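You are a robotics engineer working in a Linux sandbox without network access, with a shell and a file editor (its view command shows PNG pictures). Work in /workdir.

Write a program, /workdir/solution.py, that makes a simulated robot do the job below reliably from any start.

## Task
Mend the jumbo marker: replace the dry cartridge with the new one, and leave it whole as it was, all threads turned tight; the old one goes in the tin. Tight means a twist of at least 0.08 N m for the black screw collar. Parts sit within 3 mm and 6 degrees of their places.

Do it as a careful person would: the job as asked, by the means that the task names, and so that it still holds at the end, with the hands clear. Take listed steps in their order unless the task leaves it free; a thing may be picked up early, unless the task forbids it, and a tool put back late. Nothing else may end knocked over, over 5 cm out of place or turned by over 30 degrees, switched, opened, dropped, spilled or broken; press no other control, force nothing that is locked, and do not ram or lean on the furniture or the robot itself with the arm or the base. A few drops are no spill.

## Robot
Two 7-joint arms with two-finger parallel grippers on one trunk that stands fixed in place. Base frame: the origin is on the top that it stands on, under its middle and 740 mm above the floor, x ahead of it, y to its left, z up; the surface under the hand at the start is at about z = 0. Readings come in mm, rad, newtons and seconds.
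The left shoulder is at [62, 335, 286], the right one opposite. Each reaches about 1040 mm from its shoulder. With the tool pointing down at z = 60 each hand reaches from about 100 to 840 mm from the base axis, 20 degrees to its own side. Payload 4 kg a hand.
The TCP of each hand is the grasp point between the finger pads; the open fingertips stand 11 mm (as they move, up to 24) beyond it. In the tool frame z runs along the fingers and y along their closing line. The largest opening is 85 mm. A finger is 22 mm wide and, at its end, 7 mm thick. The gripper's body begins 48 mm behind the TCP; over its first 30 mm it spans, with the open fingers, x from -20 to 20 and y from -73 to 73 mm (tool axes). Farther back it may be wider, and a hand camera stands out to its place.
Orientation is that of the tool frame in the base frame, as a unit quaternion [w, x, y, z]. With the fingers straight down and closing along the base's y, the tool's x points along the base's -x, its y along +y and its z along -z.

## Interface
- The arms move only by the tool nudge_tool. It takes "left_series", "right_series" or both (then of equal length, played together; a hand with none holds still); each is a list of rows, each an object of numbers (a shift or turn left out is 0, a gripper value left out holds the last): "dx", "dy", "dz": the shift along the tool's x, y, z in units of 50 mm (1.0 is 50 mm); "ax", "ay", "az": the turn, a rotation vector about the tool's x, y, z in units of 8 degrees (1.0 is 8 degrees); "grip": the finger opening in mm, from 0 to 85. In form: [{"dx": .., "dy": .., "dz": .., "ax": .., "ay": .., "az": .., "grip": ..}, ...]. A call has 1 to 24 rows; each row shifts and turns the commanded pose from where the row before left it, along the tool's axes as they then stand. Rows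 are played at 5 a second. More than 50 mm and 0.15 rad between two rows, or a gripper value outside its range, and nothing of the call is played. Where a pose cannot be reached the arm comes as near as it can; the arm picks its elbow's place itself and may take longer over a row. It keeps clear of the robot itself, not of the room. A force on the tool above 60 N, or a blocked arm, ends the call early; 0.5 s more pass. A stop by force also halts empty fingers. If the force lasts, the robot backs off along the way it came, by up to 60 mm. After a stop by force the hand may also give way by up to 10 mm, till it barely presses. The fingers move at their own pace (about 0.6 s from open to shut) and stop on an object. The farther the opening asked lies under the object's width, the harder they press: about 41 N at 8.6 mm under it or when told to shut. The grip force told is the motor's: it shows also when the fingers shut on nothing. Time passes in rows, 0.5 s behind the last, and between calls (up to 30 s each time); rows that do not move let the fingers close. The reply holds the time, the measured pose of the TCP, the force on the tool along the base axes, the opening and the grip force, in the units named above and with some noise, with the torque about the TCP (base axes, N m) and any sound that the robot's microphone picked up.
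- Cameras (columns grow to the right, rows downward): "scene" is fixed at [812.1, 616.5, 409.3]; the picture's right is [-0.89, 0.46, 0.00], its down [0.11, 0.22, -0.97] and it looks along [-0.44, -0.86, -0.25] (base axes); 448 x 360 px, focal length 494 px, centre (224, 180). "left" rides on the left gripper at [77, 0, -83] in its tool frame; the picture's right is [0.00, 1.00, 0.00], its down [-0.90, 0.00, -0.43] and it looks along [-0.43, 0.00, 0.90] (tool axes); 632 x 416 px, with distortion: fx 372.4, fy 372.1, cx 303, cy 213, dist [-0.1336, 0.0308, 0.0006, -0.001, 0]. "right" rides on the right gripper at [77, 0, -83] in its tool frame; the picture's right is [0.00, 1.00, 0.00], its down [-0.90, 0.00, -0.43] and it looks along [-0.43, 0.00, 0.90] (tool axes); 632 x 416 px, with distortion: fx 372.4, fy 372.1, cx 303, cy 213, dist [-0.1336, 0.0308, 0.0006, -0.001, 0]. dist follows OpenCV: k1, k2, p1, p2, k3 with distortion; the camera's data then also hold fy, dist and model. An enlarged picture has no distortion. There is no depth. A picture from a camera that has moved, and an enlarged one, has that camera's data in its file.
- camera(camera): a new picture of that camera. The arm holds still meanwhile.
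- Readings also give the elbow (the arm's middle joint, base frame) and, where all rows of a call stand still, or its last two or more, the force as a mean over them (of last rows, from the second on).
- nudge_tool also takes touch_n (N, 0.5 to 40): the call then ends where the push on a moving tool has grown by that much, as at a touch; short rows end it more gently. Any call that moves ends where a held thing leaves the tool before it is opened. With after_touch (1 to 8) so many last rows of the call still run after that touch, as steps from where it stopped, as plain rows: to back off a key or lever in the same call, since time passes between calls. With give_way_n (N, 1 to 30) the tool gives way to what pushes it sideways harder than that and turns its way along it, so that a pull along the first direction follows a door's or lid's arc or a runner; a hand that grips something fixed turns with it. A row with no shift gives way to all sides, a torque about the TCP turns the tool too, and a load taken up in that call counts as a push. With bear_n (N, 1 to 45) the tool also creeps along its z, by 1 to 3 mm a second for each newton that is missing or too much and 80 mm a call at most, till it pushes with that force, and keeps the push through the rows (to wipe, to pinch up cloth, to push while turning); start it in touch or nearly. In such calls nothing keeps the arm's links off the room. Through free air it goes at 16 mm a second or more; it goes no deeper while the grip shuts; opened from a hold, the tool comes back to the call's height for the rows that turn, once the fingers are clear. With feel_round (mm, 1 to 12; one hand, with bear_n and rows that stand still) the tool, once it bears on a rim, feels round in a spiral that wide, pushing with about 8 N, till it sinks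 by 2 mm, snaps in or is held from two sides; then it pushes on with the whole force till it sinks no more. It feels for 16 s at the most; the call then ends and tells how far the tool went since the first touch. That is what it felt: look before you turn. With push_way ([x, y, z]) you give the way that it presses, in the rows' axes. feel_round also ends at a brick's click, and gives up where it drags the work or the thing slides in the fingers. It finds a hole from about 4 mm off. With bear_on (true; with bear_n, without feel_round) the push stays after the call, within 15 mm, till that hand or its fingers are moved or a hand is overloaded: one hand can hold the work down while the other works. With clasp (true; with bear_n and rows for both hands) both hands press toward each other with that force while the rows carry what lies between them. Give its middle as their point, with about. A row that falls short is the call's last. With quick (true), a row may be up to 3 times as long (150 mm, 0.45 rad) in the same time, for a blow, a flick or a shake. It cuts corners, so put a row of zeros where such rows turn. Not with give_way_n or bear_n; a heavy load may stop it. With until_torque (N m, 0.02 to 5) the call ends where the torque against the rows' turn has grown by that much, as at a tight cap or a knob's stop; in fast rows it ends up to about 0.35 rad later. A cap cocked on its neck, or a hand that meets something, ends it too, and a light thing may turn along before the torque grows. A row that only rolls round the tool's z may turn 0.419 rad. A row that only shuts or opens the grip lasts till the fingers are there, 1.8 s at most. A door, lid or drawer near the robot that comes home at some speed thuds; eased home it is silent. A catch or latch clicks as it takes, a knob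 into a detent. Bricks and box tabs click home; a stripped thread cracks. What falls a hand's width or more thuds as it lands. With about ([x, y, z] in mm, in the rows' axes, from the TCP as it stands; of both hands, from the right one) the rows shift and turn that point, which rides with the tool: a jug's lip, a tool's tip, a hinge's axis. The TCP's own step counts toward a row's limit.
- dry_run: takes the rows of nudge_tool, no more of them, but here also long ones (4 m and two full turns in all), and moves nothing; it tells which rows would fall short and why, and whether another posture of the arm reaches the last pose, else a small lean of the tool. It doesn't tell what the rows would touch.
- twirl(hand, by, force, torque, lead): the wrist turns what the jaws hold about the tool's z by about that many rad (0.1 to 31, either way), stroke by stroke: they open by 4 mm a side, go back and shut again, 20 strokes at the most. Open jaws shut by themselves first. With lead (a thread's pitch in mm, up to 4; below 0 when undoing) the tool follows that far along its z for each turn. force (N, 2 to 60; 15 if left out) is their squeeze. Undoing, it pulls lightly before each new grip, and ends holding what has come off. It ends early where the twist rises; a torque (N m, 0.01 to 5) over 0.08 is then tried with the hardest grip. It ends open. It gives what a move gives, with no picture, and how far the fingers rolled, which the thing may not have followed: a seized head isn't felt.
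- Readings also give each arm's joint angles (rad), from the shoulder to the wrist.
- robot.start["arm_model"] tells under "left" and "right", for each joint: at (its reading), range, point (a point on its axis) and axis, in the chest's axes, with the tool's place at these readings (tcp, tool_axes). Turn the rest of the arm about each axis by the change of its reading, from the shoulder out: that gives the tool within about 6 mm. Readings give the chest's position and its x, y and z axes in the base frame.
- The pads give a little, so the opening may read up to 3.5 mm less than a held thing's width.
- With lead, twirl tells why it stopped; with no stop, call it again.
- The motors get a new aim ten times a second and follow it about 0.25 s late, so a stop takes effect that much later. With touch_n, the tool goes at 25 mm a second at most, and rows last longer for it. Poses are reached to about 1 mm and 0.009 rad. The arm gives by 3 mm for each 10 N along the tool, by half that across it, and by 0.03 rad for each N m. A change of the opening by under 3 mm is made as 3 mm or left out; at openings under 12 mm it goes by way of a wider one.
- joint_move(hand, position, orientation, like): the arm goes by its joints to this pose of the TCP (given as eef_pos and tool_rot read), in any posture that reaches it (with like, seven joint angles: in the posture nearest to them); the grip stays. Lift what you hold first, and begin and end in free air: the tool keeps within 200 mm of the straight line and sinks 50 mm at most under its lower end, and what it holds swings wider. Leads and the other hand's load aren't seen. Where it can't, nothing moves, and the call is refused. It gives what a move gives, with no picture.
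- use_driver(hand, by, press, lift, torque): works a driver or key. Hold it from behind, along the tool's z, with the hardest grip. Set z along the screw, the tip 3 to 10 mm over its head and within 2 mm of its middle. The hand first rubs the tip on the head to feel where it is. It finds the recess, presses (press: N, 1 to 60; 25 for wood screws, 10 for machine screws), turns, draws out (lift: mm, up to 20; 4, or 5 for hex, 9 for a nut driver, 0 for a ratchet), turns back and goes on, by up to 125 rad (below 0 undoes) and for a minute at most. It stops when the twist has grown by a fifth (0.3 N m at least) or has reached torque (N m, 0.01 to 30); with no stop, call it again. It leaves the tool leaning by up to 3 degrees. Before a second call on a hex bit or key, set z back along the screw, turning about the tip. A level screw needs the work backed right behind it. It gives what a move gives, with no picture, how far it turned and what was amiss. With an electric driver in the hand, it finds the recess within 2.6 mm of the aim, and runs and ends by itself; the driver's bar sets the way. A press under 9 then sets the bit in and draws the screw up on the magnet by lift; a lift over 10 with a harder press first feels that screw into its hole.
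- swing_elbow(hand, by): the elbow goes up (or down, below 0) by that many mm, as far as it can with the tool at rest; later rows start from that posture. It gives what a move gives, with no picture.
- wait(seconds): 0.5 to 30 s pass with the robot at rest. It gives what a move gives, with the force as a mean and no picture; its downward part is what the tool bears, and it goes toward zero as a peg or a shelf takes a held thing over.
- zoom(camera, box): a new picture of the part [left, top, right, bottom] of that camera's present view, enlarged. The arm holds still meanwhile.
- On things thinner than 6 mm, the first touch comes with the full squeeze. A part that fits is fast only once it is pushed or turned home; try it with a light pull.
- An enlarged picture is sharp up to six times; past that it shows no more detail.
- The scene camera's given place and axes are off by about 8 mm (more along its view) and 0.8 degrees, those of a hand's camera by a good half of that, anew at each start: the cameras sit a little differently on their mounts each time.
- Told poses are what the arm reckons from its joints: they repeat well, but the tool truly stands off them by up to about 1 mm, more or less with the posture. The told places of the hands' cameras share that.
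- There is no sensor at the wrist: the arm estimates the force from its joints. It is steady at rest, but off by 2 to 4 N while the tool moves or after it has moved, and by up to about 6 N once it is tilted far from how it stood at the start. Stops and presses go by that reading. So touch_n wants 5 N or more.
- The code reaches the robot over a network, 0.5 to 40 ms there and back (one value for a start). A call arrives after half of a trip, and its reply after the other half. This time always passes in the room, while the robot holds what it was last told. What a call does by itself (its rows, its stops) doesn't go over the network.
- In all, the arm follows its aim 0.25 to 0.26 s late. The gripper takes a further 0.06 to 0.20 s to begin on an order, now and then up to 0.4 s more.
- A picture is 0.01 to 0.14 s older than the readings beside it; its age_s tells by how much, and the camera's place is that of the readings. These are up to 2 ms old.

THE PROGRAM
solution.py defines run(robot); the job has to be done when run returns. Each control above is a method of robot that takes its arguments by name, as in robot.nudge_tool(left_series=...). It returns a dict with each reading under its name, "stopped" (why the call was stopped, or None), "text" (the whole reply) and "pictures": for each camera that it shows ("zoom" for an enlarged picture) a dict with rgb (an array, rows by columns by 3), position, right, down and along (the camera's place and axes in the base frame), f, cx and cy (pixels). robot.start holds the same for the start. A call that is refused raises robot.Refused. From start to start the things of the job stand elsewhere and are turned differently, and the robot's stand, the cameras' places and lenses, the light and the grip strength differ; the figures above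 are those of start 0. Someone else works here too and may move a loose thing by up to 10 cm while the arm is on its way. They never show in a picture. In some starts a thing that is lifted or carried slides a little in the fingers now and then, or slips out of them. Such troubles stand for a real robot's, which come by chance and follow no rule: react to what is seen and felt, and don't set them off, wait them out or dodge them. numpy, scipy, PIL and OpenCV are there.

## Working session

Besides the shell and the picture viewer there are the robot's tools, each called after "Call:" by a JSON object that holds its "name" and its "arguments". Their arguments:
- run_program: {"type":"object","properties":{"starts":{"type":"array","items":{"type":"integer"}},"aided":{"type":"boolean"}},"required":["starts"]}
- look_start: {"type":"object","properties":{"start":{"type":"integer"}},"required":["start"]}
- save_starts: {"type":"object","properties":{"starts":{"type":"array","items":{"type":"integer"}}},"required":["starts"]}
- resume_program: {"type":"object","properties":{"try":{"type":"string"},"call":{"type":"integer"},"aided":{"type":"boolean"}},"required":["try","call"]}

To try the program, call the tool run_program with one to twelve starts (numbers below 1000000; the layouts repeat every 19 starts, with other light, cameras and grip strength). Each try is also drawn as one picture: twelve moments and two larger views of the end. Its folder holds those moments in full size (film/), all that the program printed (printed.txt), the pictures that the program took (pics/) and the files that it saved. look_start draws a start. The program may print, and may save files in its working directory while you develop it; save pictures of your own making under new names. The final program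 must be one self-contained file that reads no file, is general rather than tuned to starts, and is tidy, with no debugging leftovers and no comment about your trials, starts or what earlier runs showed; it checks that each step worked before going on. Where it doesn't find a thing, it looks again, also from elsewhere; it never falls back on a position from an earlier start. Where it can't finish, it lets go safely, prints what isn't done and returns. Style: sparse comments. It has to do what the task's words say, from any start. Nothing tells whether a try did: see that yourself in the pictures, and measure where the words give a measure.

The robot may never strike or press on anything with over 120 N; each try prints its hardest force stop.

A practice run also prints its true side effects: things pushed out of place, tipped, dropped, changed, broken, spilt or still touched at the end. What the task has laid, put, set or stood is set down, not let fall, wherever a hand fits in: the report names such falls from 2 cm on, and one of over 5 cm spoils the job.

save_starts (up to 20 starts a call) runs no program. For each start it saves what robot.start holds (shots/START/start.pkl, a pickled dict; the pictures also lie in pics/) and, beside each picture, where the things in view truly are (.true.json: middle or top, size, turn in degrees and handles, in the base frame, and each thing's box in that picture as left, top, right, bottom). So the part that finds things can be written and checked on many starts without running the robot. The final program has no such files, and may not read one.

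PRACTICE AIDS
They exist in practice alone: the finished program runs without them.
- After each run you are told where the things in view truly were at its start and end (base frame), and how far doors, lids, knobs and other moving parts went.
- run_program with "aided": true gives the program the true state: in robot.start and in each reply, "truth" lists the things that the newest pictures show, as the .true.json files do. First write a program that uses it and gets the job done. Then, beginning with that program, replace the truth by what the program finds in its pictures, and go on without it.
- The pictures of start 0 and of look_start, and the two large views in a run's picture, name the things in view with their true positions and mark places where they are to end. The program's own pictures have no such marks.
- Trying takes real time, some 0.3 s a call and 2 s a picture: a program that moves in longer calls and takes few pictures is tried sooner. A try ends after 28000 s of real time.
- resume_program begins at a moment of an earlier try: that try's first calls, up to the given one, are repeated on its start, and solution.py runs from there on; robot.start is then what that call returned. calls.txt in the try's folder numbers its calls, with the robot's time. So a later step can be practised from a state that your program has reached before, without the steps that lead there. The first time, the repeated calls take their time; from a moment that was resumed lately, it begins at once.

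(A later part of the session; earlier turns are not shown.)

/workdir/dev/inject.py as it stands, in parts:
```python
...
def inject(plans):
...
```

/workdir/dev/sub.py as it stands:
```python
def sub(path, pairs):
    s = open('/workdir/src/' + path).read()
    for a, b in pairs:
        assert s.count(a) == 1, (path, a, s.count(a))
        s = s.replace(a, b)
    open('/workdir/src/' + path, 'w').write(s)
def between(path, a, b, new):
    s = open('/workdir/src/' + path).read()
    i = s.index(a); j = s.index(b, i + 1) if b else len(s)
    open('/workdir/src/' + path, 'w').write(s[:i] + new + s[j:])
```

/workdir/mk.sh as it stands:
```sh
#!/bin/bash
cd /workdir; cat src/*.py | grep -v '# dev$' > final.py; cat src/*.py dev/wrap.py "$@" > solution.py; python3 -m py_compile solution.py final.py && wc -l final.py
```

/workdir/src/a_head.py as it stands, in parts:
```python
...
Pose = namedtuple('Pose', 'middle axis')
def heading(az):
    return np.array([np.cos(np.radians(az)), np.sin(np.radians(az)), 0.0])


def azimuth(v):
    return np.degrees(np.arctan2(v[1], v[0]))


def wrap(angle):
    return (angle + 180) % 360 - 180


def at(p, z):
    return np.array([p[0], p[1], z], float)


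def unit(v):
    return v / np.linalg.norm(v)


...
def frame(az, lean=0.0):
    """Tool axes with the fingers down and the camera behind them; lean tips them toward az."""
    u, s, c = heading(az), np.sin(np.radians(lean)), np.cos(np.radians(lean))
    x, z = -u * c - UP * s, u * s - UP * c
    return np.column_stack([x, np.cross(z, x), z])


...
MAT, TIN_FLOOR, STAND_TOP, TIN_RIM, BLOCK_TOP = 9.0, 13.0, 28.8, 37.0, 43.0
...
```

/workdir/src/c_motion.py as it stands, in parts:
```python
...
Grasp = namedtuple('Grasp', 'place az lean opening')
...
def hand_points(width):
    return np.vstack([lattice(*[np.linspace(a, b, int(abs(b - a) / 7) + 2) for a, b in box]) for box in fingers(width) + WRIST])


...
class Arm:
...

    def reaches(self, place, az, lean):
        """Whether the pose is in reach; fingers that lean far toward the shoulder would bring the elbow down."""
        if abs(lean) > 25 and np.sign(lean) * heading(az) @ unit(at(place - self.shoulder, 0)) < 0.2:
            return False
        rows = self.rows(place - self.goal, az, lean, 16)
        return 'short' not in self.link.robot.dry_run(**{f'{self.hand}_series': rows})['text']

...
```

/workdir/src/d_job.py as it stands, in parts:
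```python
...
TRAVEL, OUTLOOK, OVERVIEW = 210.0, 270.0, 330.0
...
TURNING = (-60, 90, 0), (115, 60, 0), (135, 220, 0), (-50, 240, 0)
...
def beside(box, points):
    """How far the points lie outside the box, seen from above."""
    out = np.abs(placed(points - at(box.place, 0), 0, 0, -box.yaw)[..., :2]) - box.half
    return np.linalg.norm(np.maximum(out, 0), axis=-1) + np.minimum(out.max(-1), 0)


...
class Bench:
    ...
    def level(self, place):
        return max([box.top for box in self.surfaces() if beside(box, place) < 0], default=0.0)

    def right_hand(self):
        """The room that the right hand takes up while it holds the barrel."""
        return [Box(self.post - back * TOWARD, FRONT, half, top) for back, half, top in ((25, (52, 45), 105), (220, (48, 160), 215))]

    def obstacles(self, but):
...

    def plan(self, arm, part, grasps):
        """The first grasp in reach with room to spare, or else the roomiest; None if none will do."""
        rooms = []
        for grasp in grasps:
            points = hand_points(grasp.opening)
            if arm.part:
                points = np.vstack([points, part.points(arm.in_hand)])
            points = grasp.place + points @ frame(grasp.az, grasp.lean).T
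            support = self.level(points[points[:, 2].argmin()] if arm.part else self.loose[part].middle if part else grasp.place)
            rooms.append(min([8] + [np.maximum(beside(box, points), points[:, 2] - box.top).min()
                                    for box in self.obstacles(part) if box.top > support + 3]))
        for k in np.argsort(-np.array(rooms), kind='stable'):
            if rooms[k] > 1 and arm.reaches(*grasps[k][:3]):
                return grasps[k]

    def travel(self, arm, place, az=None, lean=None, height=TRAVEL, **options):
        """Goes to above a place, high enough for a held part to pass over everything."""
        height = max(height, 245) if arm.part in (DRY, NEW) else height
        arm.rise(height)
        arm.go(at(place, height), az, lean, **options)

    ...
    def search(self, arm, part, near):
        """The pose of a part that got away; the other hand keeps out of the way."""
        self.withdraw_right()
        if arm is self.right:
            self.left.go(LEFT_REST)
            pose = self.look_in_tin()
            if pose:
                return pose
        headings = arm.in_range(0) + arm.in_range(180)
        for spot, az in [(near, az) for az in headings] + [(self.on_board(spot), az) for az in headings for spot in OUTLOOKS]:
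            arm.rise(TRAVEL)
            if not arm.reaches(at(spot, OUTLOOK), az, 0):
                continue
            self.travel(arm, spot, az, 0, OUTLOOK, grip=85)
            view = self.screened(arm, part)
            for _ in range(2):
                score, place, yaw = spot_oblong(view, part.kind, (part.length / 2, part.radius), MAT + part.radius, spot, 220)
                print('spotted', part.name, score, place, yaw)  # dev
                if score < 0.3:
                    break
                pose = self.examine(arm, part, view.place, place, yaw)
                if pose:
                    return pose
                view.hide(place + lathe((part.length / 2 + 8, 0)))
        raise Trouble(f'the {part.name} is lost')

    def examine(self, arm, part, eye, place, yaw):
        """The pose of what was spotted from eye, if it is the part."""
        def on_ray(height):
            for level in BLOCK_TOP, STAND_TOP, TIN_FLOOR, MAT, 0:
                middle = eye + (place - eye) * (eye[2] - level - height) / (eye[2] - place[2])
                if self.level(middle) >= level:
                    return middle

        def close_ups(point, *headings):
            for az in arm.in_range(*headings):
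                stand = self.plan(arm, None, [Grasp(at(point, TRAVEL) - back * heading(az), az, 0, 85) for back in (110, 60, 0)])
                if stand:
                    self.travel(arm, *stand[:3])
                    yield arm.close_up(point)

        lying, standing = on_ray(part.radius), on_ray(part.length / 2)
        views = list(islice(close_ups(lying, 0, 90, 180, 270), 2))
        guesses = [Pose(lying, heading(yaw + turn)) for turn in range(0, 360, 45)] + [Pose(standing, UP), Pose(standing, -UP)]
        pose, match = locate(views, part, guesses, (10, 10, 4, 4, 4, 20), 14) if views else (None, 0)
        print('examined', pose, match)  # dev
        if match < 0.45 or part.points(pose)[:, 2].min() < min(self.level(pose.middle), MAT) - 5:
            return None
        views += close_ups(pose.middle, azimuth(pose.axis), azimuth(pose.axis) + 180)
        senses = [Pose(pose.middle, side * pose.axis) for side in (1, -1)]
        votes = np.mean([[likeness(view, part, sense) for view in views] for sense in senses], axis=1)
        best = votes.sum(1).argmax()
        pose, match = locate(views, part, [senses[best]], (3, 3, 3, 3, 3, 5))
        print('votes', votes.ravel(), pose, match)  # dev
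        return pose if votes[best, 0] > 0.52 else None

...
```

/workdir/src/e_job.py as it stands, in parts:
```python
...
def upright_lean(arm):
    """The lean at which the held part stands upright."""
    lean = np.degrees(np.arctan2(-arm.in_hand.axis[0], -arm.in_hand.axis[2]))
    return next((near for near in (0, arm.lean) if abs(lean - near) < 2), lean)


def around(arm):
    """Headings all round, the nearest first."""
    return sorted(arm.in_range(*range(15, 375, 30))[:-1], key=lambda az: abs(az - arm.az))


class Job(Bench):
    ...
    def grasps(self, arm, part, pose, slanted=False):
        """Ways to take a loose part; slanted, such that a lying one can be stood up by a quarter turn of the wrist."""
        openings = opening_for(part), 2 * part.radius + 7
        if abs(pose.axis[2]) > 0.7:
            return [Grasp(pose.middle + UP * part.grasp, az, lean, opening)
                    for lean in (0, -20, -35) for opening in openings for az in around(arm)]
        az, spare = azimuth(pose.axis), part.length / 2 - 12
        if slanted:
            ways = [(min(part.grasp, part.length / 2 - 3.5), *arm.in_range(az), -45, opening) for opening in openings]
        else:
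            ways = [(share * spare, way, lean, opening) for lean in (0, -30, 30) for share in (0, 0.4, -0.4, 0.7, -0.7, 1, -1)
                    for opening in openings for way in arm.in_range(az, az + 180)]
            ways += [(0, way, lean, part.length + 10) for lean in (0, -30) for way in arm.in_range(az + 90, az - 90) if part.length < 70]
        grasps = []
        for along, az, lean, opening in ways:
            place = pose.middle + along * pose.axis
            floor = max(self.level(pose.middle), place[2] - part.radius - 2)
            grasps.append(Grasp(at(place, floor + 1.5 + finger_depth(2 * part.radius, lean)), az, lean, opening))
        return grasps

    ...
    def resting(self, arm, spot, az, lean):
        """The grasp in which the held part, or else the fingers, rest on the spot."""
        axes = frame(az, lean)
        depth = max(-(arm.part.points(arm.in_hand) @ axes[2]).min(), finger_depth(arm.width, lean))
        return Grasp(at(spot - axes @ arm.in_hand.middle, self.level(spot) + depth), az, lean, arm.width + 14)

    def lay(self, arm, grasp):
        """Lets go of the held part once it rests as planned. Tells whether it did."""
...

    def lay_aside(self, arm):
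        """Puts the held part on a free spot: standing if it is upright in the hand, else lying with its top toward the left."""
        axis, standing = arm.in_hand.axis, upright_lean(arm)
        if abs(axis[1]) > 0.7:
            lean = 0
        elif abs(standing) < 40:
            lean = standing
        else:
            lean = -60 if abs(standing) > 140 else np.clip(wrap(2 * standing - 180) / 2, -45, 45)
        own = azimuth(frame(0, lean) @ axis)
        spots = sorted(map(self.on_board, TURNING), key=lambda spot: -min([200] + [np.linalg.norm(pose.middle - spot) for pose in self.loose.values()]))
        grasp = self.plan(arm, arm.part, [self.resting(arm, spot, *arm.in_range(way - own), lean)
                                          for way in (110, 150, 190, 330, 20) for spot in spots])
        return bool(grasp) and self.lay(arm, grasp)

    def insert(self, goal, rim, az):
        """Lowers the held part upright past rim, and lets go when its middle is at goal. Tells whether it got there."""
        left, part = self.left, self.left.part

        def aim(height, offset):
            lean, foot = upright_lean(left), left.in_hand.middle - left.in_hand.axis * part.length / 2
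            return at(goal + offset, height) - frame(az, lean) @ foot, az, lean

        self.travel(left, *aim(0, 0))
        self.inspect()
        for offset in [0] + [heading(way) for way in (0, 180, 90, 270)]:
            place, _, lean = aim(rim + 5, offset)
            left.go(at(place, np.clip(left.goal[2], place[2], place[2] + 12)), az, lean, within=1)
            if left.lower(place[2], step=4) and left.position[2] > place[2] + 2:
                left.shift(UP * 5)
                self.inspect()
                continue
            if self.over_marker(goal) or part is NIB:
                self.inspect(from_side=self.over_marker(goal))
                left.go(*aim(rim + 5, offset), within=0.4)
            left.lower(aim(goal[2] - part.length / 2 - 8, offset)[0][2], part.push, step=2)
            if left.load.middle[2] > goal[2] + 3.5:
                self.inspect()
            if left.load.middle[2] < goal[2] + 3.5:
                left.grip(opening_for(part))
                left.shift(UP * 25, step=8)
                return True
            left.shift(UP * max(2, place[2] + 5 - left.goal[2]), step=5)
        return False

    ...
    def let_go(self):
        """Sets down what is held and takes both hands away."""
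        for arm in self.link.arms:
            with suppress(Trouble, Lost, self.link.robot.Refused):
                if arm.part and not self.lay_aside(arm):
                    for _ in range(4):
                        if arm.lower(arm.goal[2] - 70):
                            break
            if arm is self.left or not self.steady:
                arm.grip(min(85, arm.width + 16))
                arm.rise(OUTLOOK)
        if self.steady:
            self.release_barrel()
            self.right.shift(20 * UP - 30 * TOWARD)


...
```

```bash
cd /workdir && sed -n '/^ *## votes/,$p' runs/028_start17/log.txt | head -150 | grep -v ' cam \| zoo ' | cut -c1-200 | head -90; head -3 runs/028_start17/log.txt | cut -c1-400; echo; grep -n 'DROPPING' -A60 runs/028_start7/log.txt | cut -c1-220 | grep -v ' cam \| zoo '
```

```text
      ## votes [ 0.86  0.29  0.87 -0.05] Pose(middle=array([468.65,  76.07,  18.52]), axis=array([0.99, 0.13, 0.01])) 0.8621830209481808
210 nud l t328 [468.7,76.3,209.9] az7.8 ln0.3 F[0.0,0.4,-0.8] Tz0.12 w85.0 g0 oz330.3 oT-0.17 
      ## refind new cartridge [ 0.4   0.27 -0.04] 0.9818181818181818
212 nud l t329 [468.8,75.2,209.6] az7.8 ln0.3 F[0.2,0.5,-0.8] Tz0.12 w85.0 g0 oz330.2 oT-0.18 
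      ## refind new cartridge [-0.14 -0.03 -0.03] 0.9363636363636364
214 dry l
215 nud l t334 [511.9,80.4,209.8] az-172.0 ln-0.1 F[0.2,0.3,-1.2] Tz0.06 w26.9 g0 oz330.3 oT-0.17 
216 nud l t336 [513.1,81.7,60.9] az-172.1 ln-0.1 F[0.4,1.3,-0.6] Tz0.08 w26.9 g0 oz330.3 oT-0.18 
217 nud l t338 [513.2,81.2,34.0] az-172.2 ln-0.1 F[-0.6,0.5,-0.4] Tz0.05 w26.9 g0 oz330.3 oT-0.17 touch=8
218 nud l t338 [513.2,80.9,34.3] az-172.2 ln-0.2 F[-0.7,0.4,-0.7] Tz0.05 w26.9 g0 oz330.3 oT-0.18 
219 nud l t339 [513.2,82.1,34.0] az-172.1 ln-0.2 F[-1.3,0.3,-0.9] Tz0.14 w26.9 g0 oz330.3 oT-0.17 
220 nud l t340 [512.9,82.1,34.2] az-172.2 ln-0.2 F[0.0,0.4,0.6] Tz0.11 w19.9 g37 oz330.3 oT-0.17    {NEW(468,77,19,-83,90)}
221 nud l t342 [512.8,81.9,58.9] az-172.2 ln-0.3 F[1.3,-1.0,-1.9] Tz0.13 w19.9 g37 oz330.3 oT-0.18    {NEW(468,77,44,-83,90)}
222 dry l   {NEW(468,77,43,-83,90)}
223 nud l t344 [512.0,82.8,245.5] az-172.2 ln-0.2 F[0.3,-0.4,-1.9] Tz0.06 w19.9 g37 oz330.2 oT-0.17    {NEW(468,78,230,-83,90)}
224 nud l t347 [494.1,294.2,244.4] az-70.2 ln0.3 F[0.7,0.2,-2.7] Tz0.16 w19.9 g37 oz330.3 oT-0.17    {NEW(509,252,230,19,90)}
225 nud l t348 [494.1,294.2,65.7] az-69.8 ln0.2 F[1.1,-0.2,-0.4] Tz-0.02 w19.9 g37 oz330.3 oT-0.17    {NEW(509,252,51,19,90)}
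226 nud l t352 [495.2,294.3,34.0] az-69.8 ln0.2 F[0.1,0.7,0.0] Tz0.01 w19.9 g37 oz330.3 oT-0.19 touch=6.0 >> stopped in row 13 (left hand): the force on the tool changed by as much as was asked; the c
227 nud l t353 [494.9,293.2,34.0] az-69.8 ln0.2 F[0.5,0.7,-1.1] Tz0.08 w33.6 g0 oz330.3 oT-0.16    {NEW(508,251,19,20,90)}
228 nud l t354 [495.5,293.0,59.7] az-69.8 ln0.2 F[-0.1,0.5,-1.8] Tz0.06 w33.6 g0 oz330.3 oT-0.18 
      ## lost new cartridge [510.6  252.56  18.58]
229 nud l t356 [495.3,293.1,59.2] az-69.8 ln0.2 F[0.7,0.0,-0.5] Tz0.07 w36.8 g0 oz330.3 oT-0.18 
230 nud l t357 [494.4,293.6,210.2] az-69.8 ln0.3 F[0.7,0.2,-2.3] Tz0.11 w36.8 g0 oz330.2 oT-0.18 
231 dry l
232 nud l t358 [494.0,294.6,270.4] az-69.8 ln0.3 F[0.3,0.0,-1.6] Tz0.04 w36.8 g0 oz330.3 oT-0.17 
233 nud l t360 [510.1,251.5,270.2] az0.0 ln0.2 F[0.4,-0.1,-0.5] Tz-0.03 w84.7 g0 oz330.3 oT-0.18 
      ## spotted new cartridge 0.8609619 [507.6  249.56  19.  ] 108
235 dry l
236 nud l t366 [617.9,248.3,210.1] az-180.1 ln-0.5 F[-0.7,0.4,-1.2] Tz0.21 w84.7 g0 oz330.3 oT-0.18 
239 dry l
240 nud l t369 [507.2,358.7,210.3] az-90.1 ln-0.0 F[1.5,-1.4,-1.7] Tz-0.01 w84.7 g0 oz330.3 oT-0.17 
      ## examined Pose(middle=array([507.96, 249.87,  19.78]), axis=array([-0.34,  0.94, -0.  ])) 0.9123931623931624
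243 dry l
244 nud l t370 [487.8,305.3,210.4] az-70.4 ln0.1 F[1.0,1.1,-1.8] Tz0.01 w84.7 g0 oz330.2 oT-0.18 
247 dry l
248 nud l t376 [545.1,144.7,210.3] az-250.4 ln-0.3 F[-0.3,1.4,-1.0] Tz0.18 w84.7 g0 oz330.3 oT-0.17 
      ## votes [ 0.96  0.05  0.94 -0.05] Pose(middle=array([507.68, 249.68,  19.25]), axis=array([-0.33,  0.94, -0.  ])) 0.9585152838427947
251 nud l t377 [507.6,249.0,211.0] az-250.4 ln-0.3 F[0.1,0.0,-0.5] Tz0.09 w84.7 g0 oz330.2 oT-0.17 
      ## refind new cartridge [-0.09  0.19 -0.04] 1.0
253 nud l t378 [507.6,248.8,210.5] az-250.4 ln-0.2 F[-0.1,0.3,-1.1] Tz0.16 w84.7 g0 oz330.3 oT-0.17 
      ## refind new cartridge [ 0.02  0.22 -0.03] 1.0
255 dry l
256 nud l t380 [507.6,248.7,210.5] az-250.4 ln-0.2 F[0.0,0.3,-1.0] Tz0.15 w36.4 g0 oz330.3 oT-0.17 
257 nud l t381 [507.8,249.9,61.3] az-250.4 ln-0.1 F[0.3,0.3,-1.1] Tz0.13 w36.4 g0 oz330.3 oT-0.19    {NEW(562,206,19,25,90)}
258 nud l t383 [508.1,248.8,33.5] az-250.4 ln-0.2 F[0.0,0.2,-0.1] Tz0.05 w36.4 g0 oz330.3 oT-0.18 touch=8   {NEW(576,209,19,-155,90)}
259 nud l t384 [508.3,248.8,33.9] az-250.4 ln-0.2 F[0.1,0.2,-0.1] Tz0.04 w36.4 g0 oz330.3 oT-0.18 
260 nud l t385 [508.3,248.8,33.9] az-250.4 ln-0.2 F[0.1,0.2,-0.1] Tz0.04 w36.4 g0 oz330.3 oT-0.18 
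261 nud l t385 [507.7,249.8,33.9] az-250.4 ln-0.2 F[0.8,-0.9,-0.3] Tz0.05 w36.4 g0 oz330.3 oT-0.17 
262 nud l t386 [507.7,249.8,33.9] az-250.4 ln-0.2 F[0.3,-0.2,-0.9] Tz0.01 w0.0 g27 oz330.3 oT-0.18 
263 nud l t388 [507.6,249.8,33.8] az-250.4 ln-0.2 F[0.2,-0.7,-1.2] Tz0.15 w36.0 g0 oz330.3 oT-0.17 
      ## lost new cartridge [507.61 250.09  19.17]
264 nud l t388 [507.7,249.8,33.9] az-250.4 ln-0.2 F[0.1,-0.7,-1.1] Tz0.15 w36.0 g0 oz330.3 oT-0.18 
265 nud l t390 [506.6,250.6,210.5] az-250.4 ln-0.2 F[0.1,-0.3,-0.5] Tz0.02 w36.0 g0 oz330.2 oT-0.18 
266 dry l
267 nud l t391 [507.0,250.6,270.7] az-250.4 ln-0.3 F[-0.1,0.0,-2.5] Tz0.06 w36.0 g0 oz330.3 oT-0.18 
268 nud l t394 [507.2,249.0,270.5] az-0.1 ln0.3 F[0.4,0.4,-1.2] Tz0.1 w85.0 g0 oz330.3 oT-0.17 
      ## spotted new cartridge 0.84028816 [577.11 207.09  19.  ] 116
270 dry l
271 nud l t400 [687.8,205.2,211.4] az-179.9 ln-0.1 F[-0.1,0.9,0.2] Tz-0.05 w85.0 g0 oz330.3 oT-0.18 
274 dry l
275 nud l t403 [577.2,95.6,211.2] az89.8 ln-0.1 F[0.3,0.9,-0.4] Tz0.09 w85.0 g0 oz330.3 oT-0.17 
      ## examined Pose(middle=array([576.02, 208.43,  18.4 ]), axis=array([-0.42,  0.91, -0.  ])) 1.0
278 dry l
279 nud l t405 [622.5,107.7,210.5] az-245.2 ln0.0 F[-0.1,-0.7,-1.6] Tz0.06 w85.0 g0 oz330.3 oT-0.18 
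282 dry l
283 nud l t410 [530.1,306.9,210.1] az-65.1 ln0.4 F[1.7,1.0,-1.6] Tz0.16 w85.0 g0 oz330.3 oT-0.18 
      ## votes [ 0.99  0.04  0.95 -0.11] Pose(middle=array([576.11, 208.34,  18.56]), axis=array([-0.42,  0.91, -0.  ])) 0.9537767756482526
286 nud l t412 [576.3,208.0,211.2] az-65.3 ln0.3 F[0.6,-0.3,-2.6] Tz0.1 w85.0 g0 oz330.3 oT-0.19 
      ## refind new cartridge [ 0.01 -0.31 -0.06] 0.990909090909091
288 nud l t414 [575.9,207.1,210.8] az-65.3 ln0.4 F[0.4,-0.4,-2.6] Tz0.08 w85.0 g0 oz330.3 oT-0.19 
      ## refind new cartridge [ 0.3  -0.03 -0.  ] 1.0
290 dry l
291 nud l t419 [575.9,206.7,210.8] az-245.0 ln-0.1 F[-0.1,1.0,-1.6] Tz0.09 w36.4 g0 oz330.3 oT-0.18 
292 nud l t421 [577.3,207.1,61.7] az-245.1 ln-0.1 F[0.9,-0.3,-0.8] Tz0.15 w36.4 g0 oz330.3 oT-0.18 
293 nud l t422 [577.1,207.1,33.8] az-245.1 ln-0.1 F[0.5,1.1,-0.4] Tz0.03 w36.4 g0 oz330.3 oT-0.17 touch=8
294 nud l t423 [577.1,206.8,34.3] az-245.1 ln-0.1 F[0.5,1.2,-0.4] Tz0.03 w36.4 g0 oz330.3 oT-0.18 
295 nud l t424 [577.1,206.9,34.3] az-245.1 ln-0.1 F[0.5,1.1,-0.4] Tz0.03 w36.4 g0 oz330.3 oT-0.18 
296 nud l t425 [576.0,207.7,34.3] az-245.1 ln-0.1 F[0.1,1.3,-0.7] Tz0.0 w36.4 g0 oz330.3 oT-0.18 
297 nud l t426 [576.0,207.3,34.2] az-245.0 ln-0.1 F[-1.1,-0.8,0.8] Tz0.01 w19.6 g37 oz330.3 oT-0.17    {NEW(575,209,19,-155,90)}
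298 nud l t427 [576.2,207.6,58.8] az-245.1 ln-0.1 F[0.4,0.4,-2.8] Tz-0.05 w19.6 g37 oz330.3 oT-0.19    {NEW(575,209,43,-156,90)}
299 dry l
300 nud l t429 [575.2,208.1,245.7] az-245.1 ln-0.1 F[0.2,1.0,-1.1] Tz0.0 w19.6 g37 oz330.2 oT-0.19    {NEW(575,209,224,-155,90)}
301 nud l t431 [395.0,153.0,245.6] az-250.0 ln-0.3 F[0.7,0.5,-1.1] Tz0.09 w19.6 g36 oz330.3 oT-0.19    {NEW(395,154,224,-159,90)}
302 nud l t432 [396.1,153.3,66.6] az-250.0 ln-0.3 F[0.9,0.1,-1.3] Tz0.11 w19.6 g37 oz330.3 oT-0.18    {NEW(396,154,45,-159,90)}
303 nud l t435 [397.0,152.9,40.1] az-250.0 ln-0.2 F[0.6,0.4,-0.6] Tz0.08 w19.6 g37 oz330.3 oT-0.18 touch=6.0 >> stopped in row 12 (left hand): the force on the tool changed by as much as was asked; th
304 nud l t436 [397.0,152.9,40.1] az-250.0 ln-0.2 F[0.7,0.1,-0.8] Tz0.09 w33.6 g0 oz330.3 oT-0.19    {NEW(401,155,19,-160,90)}
305 nud l t438 [396.1,152.6,65.5] az-250.0 ln-0.2 F[0.6,0.8,-1.5] Tz0.02 w33.6 g0 oz330.3 oT-0.18 
      ## lost new cartridge [396.88 153.33  24.4 ]
306 nud l t439 [396.1,152.6,65.4] az-250.0 ln-0.2 F[0.7,0.8,-1.5] Tz0.02 w36.4 g0 oz330.3 oT-0.18 
307 nud l t440 [394.9,153.3,210.3] az-250.0 ln-0.3 F[-0.1,1.1,-1.8] Tz0.03 w36.4 g0 oz330.2 oT-0.19 
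start   {NEW(491,174,69,45,0) COL(375,49,122,45,0) CAP(375,49,150,45,0) LEAF(273,299,133,43,0) BAR(375,49,63,45,0) TIN(247,-120,23,45,0) BOARD(396,28,22,45,0)}
      ## inject 17 [('new', 1, 0.3, -50)]
1 nud r t1 [498.4,-335.3,330.2] az0.0 ln0.1 F[0.8,-0.8,-0.6] Tz-0.18 w85.0 g0 oz408.0 oT-0.01 

175:      ## DROPPING dry
176-156 nud r t237 [508.9,-203.1,220.5] az-75.2 ln-0.1 F[-0.9,-0.1,-1.2] Tz0.02 w34.0 g0 oz305.0 oT-0.18  >> heard: thud   {DRY(500,-214,23,38,90)}
177-      ## lost dry cartridge [ 508.9 -203.1  220.5]
178-157 nud l t238 [481.5,-1.9,305.2] az14.8 ln0.3 F[1.0,-0.3,0.9] Tz-0.17 w45.6 g0 oz220.0 oT0.02 
179-158 nud l t240 [540.4,198.9,268.9] az14.8 ln-0.1 F[0.7,-0.2,-1.0] Tz0.03 w45.6 g0 oz219.8 oT0.02 
180-159 nud r t241 [508.6,-203.0,299.1] az-75.2 ln-0.1 F[-1.3,0.2,-0.3] Tz-0.05 w34.0 g0 oz268.9 oT0.02 
181-160 joi r t244 [519.2,-145.7,300.4] az-75.0 ln-79.9 F[0.5,-0.5,-0.3] Tz0.24 w34.0 g0 oz269.0 oT0.02 
182-161 joi r t256 [400.1,-370.0,329.6] az-0.2 ln0.1 F[-0.3,-0.4,1.2] Tz0.1 w34.0 g0 oz269.0 oT0.02 
183-162 nud l t258 [379.7,399.2,328.5] az14.8 ln-0.1 F[0.6,-0.1,-0.3] Tz-0.13 w45.6 g0 oz329.6 oT0.1 
184-163 nud r t261 [508.1,-202.2,210.2] az-87.7 ln-0.1 F[-1.6,0.7,-1.7] Tz-0.15 w85.3 g0 oz328.2 oT-0.16 
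186-      ## in tin Pose(middle=array([ 500.79, -214.58,   23.05]), axis=array([-0.61,  0.79,  0.01])) 0.9375
187-165 nud r t263 [499.3,-213.6,210.1] az-87.7 ln-0.2 F[-0.2,-0.9,0.8] Tz-0.08 w85.3 g0 oz328.1 oT-0.16 
189-      ## refind dry cartridge [-0.08 -0.08  0.  ] 0.9649122807017544
190-167 dry r
191-168 nud r t268 [499.3,-213.9,210.3] az-232.1 ln0.3 F[0.1,0.7,0.4] Tz0.0 w35.6 g0 oz328.2 oT-0.16 
192-169 nud r t269 [500.1,-213.2,66.2] az-232.1 ln0.2 F[-1.5,-0.1,0.4] Tz0.09 w35.6 g0 oz328.2 oT-0.18 
193-170 nud r t270 [499.4,-214.5,65.8] az-232.1 ln0.3 F[-0.2,-0.3,0.0] Tz0.08 w35.6 g0 oz328.1 oT-0.17 
194-171 nud r t271 [500.3,-214.9,65.9] az-232.1 ln0.3 F[0.9,-0.4,-1.4] Tz0.06 w35.6 g0 oz328.2 oT-0.17 
195-172 nud r t272 [499.9,-214.6,38.3] az-232.1 ln0.3 F[-1.3,1.2,0.4] Tz0.11 w35.6 g0 oz328.2 oT-0.18 touch=8
196-173 nud r t273 [499.3,-213.3,38.4] az-232.1 ln0.3 F[-0.4,0.9,0.8] Tz0.07 w35.6 g0 oz328.2 oT-0.17 
197-174 nud r t274 [500.1,-214.5,38.7] az-232.1 ln0.3 F[-0.4,0.2,0.2] Tz0.08 w35.6 g0 oz328.2 oT-0.18 
198-175 nud r t275 [500.0,-214.7,37.5] az-232.1 ln0.3 F[-0.5,-0.4,1.0] Tz0.1 w20.0 g32 oz328.2 oT-0.18    {DRY(500,-214,23,21,90)}
199-176 nud r t276 [500.0,-214.5,63.0] az-232.1 ln0.3 F[-2.0,0.3,-0.3] Tz-0.05 w20.0 g32 oz328.2 oT-0.17    {DRY(499,-214,49,27,90)}
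200-177 nud r t278 [500.2,-214.6,211.1] az-232.2 ln0.3 F[0.0,-0.2,0.0] Tz0.0 w20.0 g33 oz328.1 oT-0.17    {DRY(500,-214,197,63,90)}
201-178 nud r t279 [507.6,-203.1,220.6] az-232.1 ln0.3 F[-1.3,-0.6,-0.1] Tz0.12 w20.0 g33 oz328.2 oT-0.17    {DRY(507,-203,206,-65,90)}
203-      ## tin 0.62599564 [ 509.88 -209.99   36.  ] 88
204-180 nud r t280 [509.1,-208.9,130.4] az-232.1 ln0.3 F[-0.2,0.4,-0.3] Tz0.04 w20.0 g32 oz328.2 oT-0.16    {DRY(508,-209,116,18,90)}
206-      ## tin 0.6115866 [ 508.38 -208.99   36.  ] 88
207-182 dry r
208-183 nud r t282 [508.6,-209.0,244.8] az-232.1 ln0.3 F[-0.7,0.9,-0.4] Tz0.02 w20.0 g33 oz328.2 oT-0.16    {DRY(508,-208,230,31,90)}
209-184 nud r t283 [507.6,-208.1,244.8] az-251.9 ln0.0 F[1.4,1.2,-0.1] Tz-0.16 w20.0 g33 oz328.1 oT-0.17    {DRY(507,-207,230,-110,90)}
210-185 nud r t286 [506.7,-207.5,69.8] az-251.8 ln0.0 F[0.8,0.9,-0.9] Tz-0.01 w20.0 g33 oz328.1 oT-0.17    {DRY(506,-207,56,-107,90)}
211-186 nud r t289 [506.8,-207.4,37.3] az-251.8 ln0.1 F[0.5,0.7,1.8] Tz0.02 w20.0 g33 oz328.2 oT-0.17 touch=6.0 >> stopped in row 13 (right hand): the force on the tool changed by as much as was asked; the commanded pose
212-187 nud r t290 [506.8,-207.4,37.2] az-251.8 ln0.1 F[0.9,0.8,0.9] Tz0.01 w34.4 g0 oz328.2 oT-0.16    {DRY(509,-206,23,-162,90)}
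213-188 nud r t291 [506.7,-207.4,62.3] az-251.8 ln0.1 F[-0.1,0.3,-0.4] Tz0.07 w34.4 g0 oz328.2 oT-0.16 
214-189 nud r t293 [507.4,-207.6,209.3] az-251.7 ln-0.3 F[0.9,0.2,0.7] Tz0.03 w85.3 g0 oz328.2 oT-0.16 
216-      ## tin 0.7995033 [ 509.38 -207.99   36.  ] 92
217-191 nud r t298 [508.6,-208.0,208.8] az-87.7 ln0.1 F[-0.4,-1.7,0.3] Tz0.03 w85.3 g0 oz328.2 oT-0.16 
219-      ## in tin Pose(middle=array([ 506.4 , -198.07,   23.04]), axis=array([-0.31,  0.95, -0.  ])) 0.7796610169491526
220-193 nud l t302 [509.7,119.6,270.1] az14.7 ln-0.1 F[0.4,-0.2,-0.9] Tz-0.02 w45.6 g0 oz208.9 oT0.03 
222-      ## board [0.06 0.14 0.04] [0.78 0.79]
223-195 nud l t304 [539.7,198.0,268.9] az14.7 ln-0.1 F[1.2,-0.8,-0.3] Tz-0.21 w45.6 g0 oz208.9 oT0.03 
224-196 nud r t305 [507.9,-207.6,299.9] az-88.1 ln0.0 F[0.9,1.5,-0.7] Tz-0.08 w85.3 g0 oz268.9 oT-0.21 
225-197 joi r t316 [520.1,-145.6,299.2] az-74.9 ln-80.1 F[-2.3,-0.7,-0.1] Tz-0.34 w85.3 g0 oz268.9 oT-0.21 
226-198 nud r t318 [513.3,-126.5,131.1] az-74.8 ln-79.8 F[0.4,-0.8,-0.1] Tz0.11 w50.4 g0 oz268.9 oT-0.22 
227-199 nud r t319 [495.2,-59.4,93.3] az-75.2 ln-80.0 F[0.0,-0.6,-0.3] Tz0.01 w50.4 g0 oz269.0 oT-0.23 
228-200 nud r t320 [481.8,-8.6,81.9] az-75.3 ln-80.0 F[0.6,-0.2,0.1] Tz0.15 w50.4 g0 oz268.9 oT-0.23 
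229-201 nud r t321 [482.1,-9.1,82.4] az-75.3 ln-79.8 F[0.5,-0.1,0.1] Tz0.14 w50.4 g0 oz269.0 oT-0.24 
230-202 nud r t322 [482.1,-8.0,81.5] az-75.3 ln-79.8 F[-0.9,1.3,-0.2] Tz0.02 w50.4 g0 oz269.0 oT-0.24 
231-203 nud r t323 [483.4,-8.6,81.6] az-75.3 ln-79.9 F[0.0,0.7,0.8] Tz0.13 w50.4 g0 oz268.9 oT-0.24 
232-204 nud r t324 [483.3,-8.5,81.5] az-75.3 ln-79.8 F[0.9,0.8,0.3] Tz0.25 w28.8 g32 oz269.0 oT-0.24 
233-205 nud l t325 [473.8,168.9,209.5] az14.7 ln-0.0 F[0.9,0.4,-0.6] Tz-0.22 w85.3 g0 oz81.5 oT0.25 
235-      ## refind new cartridge [-0.14 -0.29  0.01] 0.8205128205128205
```

```bash
cd /workdir && cp -r src old/src_v2b && cat dev/sub.py && cat > /tmp/e.py <<'EOF'
import sys; sys.path.insert(0, 'dev')
from sub import sub, between
sub('src/c_motion.py', [('''    def reaches(self, place, az, lean):
        """Whether the pose is in reach; fingers that lean far toward the shoulder would bring the elbow down."""
        if abs(lean) > 25 and np.sign(lean) * heading(az) @ unit(at(place - self.shoulder, 0)) < 0.2:
            return False
''', '''    def reaches(self, place, az, lean, outward=0.2):
        """Whether the pose is in reach; fingers that lean far must point outward, or the elbow would come down."""
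        if abs(lean) > 25 and np.sign(lean) * heading(az) @ unit(at(place - self.shoulder, 0)) < outward:
            return False
''')])
between('src/d_job.py', '    def plan(self, arm, part, grasps):', '    def travel(self', '''    def room(self, grasp, part, pose=None, held=None):
        """How far the hand stays from other things when it takes a part in this pose, or sets down the one held."""
        points = np.vstack([hand_points(grasp.opening)] + ([part.points(held)] if held else []))
        points = grasp.place + points @ frame(grasp.az, grasp.lean).T
        support = self.level(pose.middle if pose else points[points[:, 2].argmin()])
        return min([8] + [np.maximum(beside(box, points), points[:, 2] - box.top).min()
                          for box in self.obstacles(part) if box.top > support + 3])

    def plan(self, arm, part, grasps):
        """The first grasp in reach with room to spare, or else the roomiest; None if none will do."""
        rooms = np.array([self.room(grasp, part, self.loose.get(part), arm.part and arm.in_hand) for grasp in grasps])
        return next((grasps[k] for k in np.argsort(-rooms, kind='stable') if rooms[k] > 1 and arm.reaches(*grasps[k][:3])), None)

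''')
sub('src/d_job.py', [
('''    def right_hand(self):''', '''    def before_leaflet(self, place):
        return (place - self.origin) @ heading(self.yaw) > -135

    def right_hand(self):'''),
('''            for _ in range(2):
                score, place, yaw''', '''            for _ in range(4):
                score, place, yaw'''),
('''                if score < 0.3:
                    break
                pose = self.examine(arm, part, view.place, place, yaw)
''', '''                if score < 0.43:
                    break
                pose = self.before_leaflet(place) and self.examine(arm, part, view.place, place, yaw)
'''),
('''                stand = self.plan(arm, None, [Grasp(at(point, TRAVEL) - back * heading(az), az, 0, 85) for back in (110, 60, 0)])
''', '''                stands = [at(point, TRAVEL) - back * heading(az) for back in (110, 60, 0)]
                stand = self.plan(arm, None, [Grasp(stand, az, 0, 85) for stand in filter(self.before_leaflet, stands)])
'''),
('''        if match < 0.45 or part.points(pose)[:, 2].min() < min(self.level(pose.middle), MAT) - 5:
''', '''        if match < 0.45 or np.hypot(*(pose.middle - self.post)[:2]) < 15 or part.points(pose)[:, 2].min() < min(self.level(pose.middle), MAT) - 5:
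'''),
])
sub('src/e_job.py', [
('for lean in (0, -30, 30) for share', 'for lean in (0, -20, 20, -35, 35) for share'),
])
between('src/e_job.py', '    def lay_aside(self, arm):', '    def insert(self', '''    def lay_aside(self, arm):
        """Puts the held part on a free spot: standing if it is upright in the hand, else lying such that it can be stood up."""
        part, held, standing = arm.part, arm.in_hand, upright_lean(arm)
        if abs(held.axis[1]) > 0.7:
            lean = 0
        elif abs(standing) < 40:
            lean = standing
        else:
            lean = -60 if abs(standing) > 140 else np.clip(wrap(2 * standing - 180) / 2, -45, 45)

        def handy(spot, grasp):
            axis = frame(grasp.az, lean) @ held.axis
            pose = Pose(at(spot, MAT + part.radius), heading(azimuth(axis)))
            again = self.grasps(arm, part, pose, slanted=True)[0]
            return (self.room(grasp, part, held=held) > 5 and (axis[2] > 0.7 or self.room(again, part, pose) > 5
                    and arm.reaches(*again[:3], outward=0.45)) and arm.reaches(*grasp[:3]))

        spots = sorted(map(self.on_board, TURNING), key=lambda spot: -min([200] + [np.linalg.norm(pose.middle - spot) for pose in self.loose.values()]))
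        ways = [(spot, self.resting(arm, spot, az, lean)) for spot in spots for az in around(arm)]
        grasp = next((grasp for spot, grasp in ways if handy(spot, grasp)), None) or self.plan(arm, part, [grasp for _, grasp in ways])
        return bool(grasp) and self.lay(arm, grasp)

''')
EOF
python3 /tmp/e.py && cat > dev/q1.py <<'EOF'
inject(lambda key: {17: [('new', 1, .3, -50)], 9: [('cap', 2, .95)], 1: [('cap', 1, .9, -70, 90)], 36: [('cap', 1, .9, -70, 0)], 55: [('collar', 1, .8, -70, 120)]}.get(key, []))
EOF
./mk.sh dev/inject.py dev/q1.py
```

```text
def sub(path, pairs):
    s = open('/workdir/src/' + path).read()
    for a, b in pairs:
        assert s.count(a) == 1, (path, a, s.count(a))
        s = s.replace(a, b)
    open('/workdir/src/' + path, 'w').write(s)
def between(path, a, b, new):
    s = open('/workdir/src/' + path).read()
    i = s.index(a); j = s.index(b, i + 1) if b else len(s)
    open('/workdir/src/' + path, 'w').write(s[:i] + new + s[j:])
1215 final.pyTraceback (most recent call last):
  File "/tmp/e.py", line 3, in <module>
    sub('src/c_motion.py', [('''    def reaches(self, place, az, lean):
    ~~~^^^^^^^^^^^^^^^^^^^^^^^^^^^^^^^^^^^^^^^^^^^^^^^^^^^^^^^^^^^^^^^^
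            """Whether the pose is in reach; fingers that lean far toward the shoulder would bring the elbow down."""
            ^^^^^^^^^^^^^^^^^^^^^^^^^^^^^^^^^^^^^^^^^^^^^^^^^^^^^^^^^^^^^^^^^^^^^^^^^^^^^^^^^^^^^^^^^^^^^^^^^^^^^^^^^
    ...<5 lines>...
                return False
                ^^^^^^^^^^^^
    ''')])
    ^^^^^^
  File "/workdir/dev/sub.py", line 2, in sub
    s = open('/workdir/src/' + path).read()
        ~~~~^^^^^^^^^^^^^^^^^^^^^^^^
FileNotFoundError: [Errno 2] No such file or directory: '/workdir/src/src/c_motion.py'
```

```bash
cd /workdir && sed -i "s#'src/#'#g" /tmp/e.py && python3 /tmp/e.py && cat > dev/q1.py <<'EOF'
inject(lambda key: {17: [('new', 1, .3, -50)], 9: [('cap', 2, .95)], 1: [('cap', 1, .9, -70, 90)], 36: [('cap', 1, .9, -70, 0)], 55: [('collar', 1, .8, -70, 120)]}.get(key, []))
EOF
./mk.sh dev/inject.py dev/q1.py
```

```text
1224 final.py
```

Call:
{"name": "run_program", "arguments": {"starts": [17,9,1,36,55], "aided": true}}

```text
start 17: the program ran to its end; ended at 828 s after 584 calls; force stops 0; side effects: none; picture: runs/029_start17/film.png
truly, at the start (base frame, mm): cartridge middle [491.0, 174.0, 69.0], turned 45.0 degrees; black screw collar middle [375.0, 49.0, 122.0], turned 45.0 degrees; jumbo marker cap middle [375.0, 49.0, 150.0], turned 45.0 degrees; tin top [247.0, -120.0, 13.0], turned 45.0 degrees; jumbo marker leaflet middle [273.0, 299.0, 133.0], turned 43.0 degrees; jumbo marker barrel middle [375.0, 49.0, 63.0], turned 45.0 degrees; tin middle [247.0, -120.0, 23.0], turned 45.0 degrees; refill work board middle [396.0, 28.0, 22.0], turned 45.0 degrees
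truly, at the end (base frame, mm): cartridge middle [374.0, 49.0, 74.0], turned -35.0 degrees; black screw collar middle [374.0, 49.0, 122.0], turned 166.0 degrees; jumbo marker cap middle [374.0, 49.0, 150.0], turned -165.0 degrees; dry cartridge middle [248.0, -118.0, 23.0], turned -26.0 degrees; jumbo marker barrel middle [374.0, 49.0, 63.0], turned 33.0 degrees; refill work board middle [395.0, 28.0, 22.0], turned 45.0 degrees; tin middle [247.0, -121.0, 23.0], turned 45.0 degrees; jumbo marker leaflet middle [273.0, 299.0, 133.0], turned 43.0 degrees

start 9: the program ran to its end; ended at 240 s after 164 calls; force stops 0; side effects: jumbo barrel tipped; jumbo barrel was pushed out of place; picture: runs/029_start9/film.png
truly, at the start (base frame, mm): cartridge middle [424.0, 170.0, 69.0], turned 90.0 degrees; black screw collar middle [430.0, 0.0, 122.0], turned 90.0 degrees; jumbo marker cap middle [430.0, 0.0, 150.0], turned 90.0 degrees; tin top [460.0, -210.0, 13.0], turned 90.0 degrees; jumbo marker barrel middle [430.0, 0.0, 63.0], turned 90.0 degrees; jumbo marker leaflet middle [172.0, 25.0, 133.0], turned 92.0 degrees; tin middle [460.0, -210.0, 23.0], turned 90.0 degrees; refill work board middle [460.0, 0.0, 22.0], turned 90.0 degrees
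truly, at the end (base frame, mm): cartridge middle [424.0, 170.0, 69.0], turned 90.0 degrees; felt nib middle [476.0, 169.0, 37.0], turned 88.0 degrees; black screw collar middle [556.0, 138.0, 30.0], turned -150.0 degrees; jumbo marker cap middle [501.0, 80.0, 27.0], turned 91.0 degrees; dry cartridge middle [458.0, -209.0, 33.0], turned -24.0 degrees; tin top [460.0, -210.0, 13.0], turned 90.0 degrees; tin middle [460.0, -210.0, 23.0], turned 90.0 degrees; refill work board middle [460.0, 0.0, 22.0], turned 90.0 degrees; jumbo marker barrel middle [486.0, -278.0, 49.0], turned -31.0 degrees; jumbo marker leaflet middle [172.0, 25.0, 133.0], turned 92.0 degrees

start 1: the program ran to its end; ended at 73 s after 54 calls; force stops 0; side effects: none; picture: runs/029_start1/film.png
truly, at the start (base frame, mm): cartridge middle [424.0, 170.0, 69.0], turned 90.0 degrees; black screw collar middle [430.0, 0.0, 122.0], turned 90.0 degrees; jumbo marker cap middle [430.0, 0.0, 150.0], turned 90.0 degrees; tin top [460.0, -210.0, 13.0], turned 90.0 degrees; jumbo marker barrel middle [430.0, 0.0, 63.0], turned 90.0 degrees; jumbo marker leaflet middle [184.0, 8.0, 133.0], turned 92.0 degrees; tin middle [460.0, -210.0, 23.0], turned 90.0 degrees; refill work board middle [460.0, 0.0, 22.0], turned 90.0 degrees
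truly, at the end (base frame, mm): cartridge middle [424.0, 170.0, 69.0], turned 90.0 degrees; felt nib middle [430.0, 0.0, 138.0], turned 90.0 degrees; black screw collar middle [430.0, 0.0, 122.0], turned 90.0 degrees; jumbo marker cap middle [534.0, 143.0, 24.0], turned -17.0 degrees; tin top [460.0, -210.0, 13.0], turned 90.0 degrees; jumbo marker barrel middle [430.0, 0.0, 63.0], turned 90.0 degrees; refill work board middle [460.0, 0.0, 22.0], turned 90.0 degrees; tin middle [460.0, -210.0, 23.0], turned 90.0 degrees; jumbo marker leaflet middle [184.0, 8.0, 133.0], turned 92.0 degrees

start 36: the program ran to its end; ended at 8 s after 7 calls; force stops 0; side effects: none; picture: runs/029_start36/film.png
truly, at the start (base frame, mm): cartridge middle [491.0, 174.0, 69.0], turned 45.0 degrees; black screw collar middle [375.0, 49.0, 122.0], turned 45.0 degrees; jumbo marker cap middle [375.0, 49.0, 150.0], turned 45.0 degrees; tin top [247.0, -120.0, 13.0], turned 45.0 degrees; jumbo marker leaflet middle [273.0, 300.0, 133.0], turned 42.0 degrees; jumbo marker barrel middle [375.0, 49.0, 63.0], turned 45.0 degrees; tin middle [247.0, -120.0, 23.0], turned 45.0 degrees; refill work board middle [396.0, 28.0, 22.0], turned 45.0 degrees
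truly, at the end (base frame, mm): cartridge middle [491.0, 174.0, 69.0], turned 45.0 degrees; black screw collar middle [375.0, 49.0, 122.0], turned 45.0 degrees; jumbo marker cap middle [375.0, 49.0, 150.0], turned 45.0 degrees; tin top [247.0, -120.0, 13.0], turned 45.0 degrees; tin middle [247.0, -120.0, 23.0], turned 45.0 degrees; jumbo marker barrel middle [375.0, 49.0, 63.0], turned 45.0 degrees; jumbo marker leaflet middle [273.0, 300.0, 133.0], turned 42.0 degrees; refill work board middle [396.0, 28.0, 22.0], turned 45.0 degrees

start 55: the program ran to its end; ended at 402 s after 297 calls; force stops 0; side effects: none; picture: runs/029_start55/film.png
truly, at the start (base frame, mm): cartridge middle [491.0, 174.0, 69.0], turned 45.0 degrees; black screw collar middle [375.0, 49.0, 122.0], turned 45.0 degrees; jumbo marker cap middle [375.0, 49.0, 150.0], turned 45.0 degrees; tin top [247.0, -120.0, 13.0], turned 45.0 degrees; jumbo marker leaflet middle [273.0, 299.0, 133.0], turned 42.0 degrees; jumbo marker barrel middle [375.0, 49.0, 63.0], turned 45.0 degrees; refill work board middle [396.0, 28.0, 22.0], turned 45.0 degrees
truly, at the end (base frame, mm): cartridge middle [375.0, 49.0, 74.0], turned 45.0 degrees; felt nib middle [376.0, 49.0, 138.0], turned 28.0 degrees; black screw collar middle [579.0, 37.0, 26.0], turned 42.0 degrees; jumbo marker cap middle [481.0, 57.0, 27.0], turned -135.0 degrees; dry cartridge middle [246.0, -119.0, 23.0], turned -26.0 degrees; tin top [248.0, -120.0, 13.0], turned 45.0 degrees; jumbo marker barrel middle [375.0, 49.0, 63.0], turned 45.0 degrees; refill work board middle [396.0, 28.0, 22.0], turned 45.0 degrees; tin middle [248.0, -120.0, 23.0], turned 45.0 degrees; jumbo marker leaflet middle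 [273.0, 299.0, 133.0], turned 42.0 degrees
```

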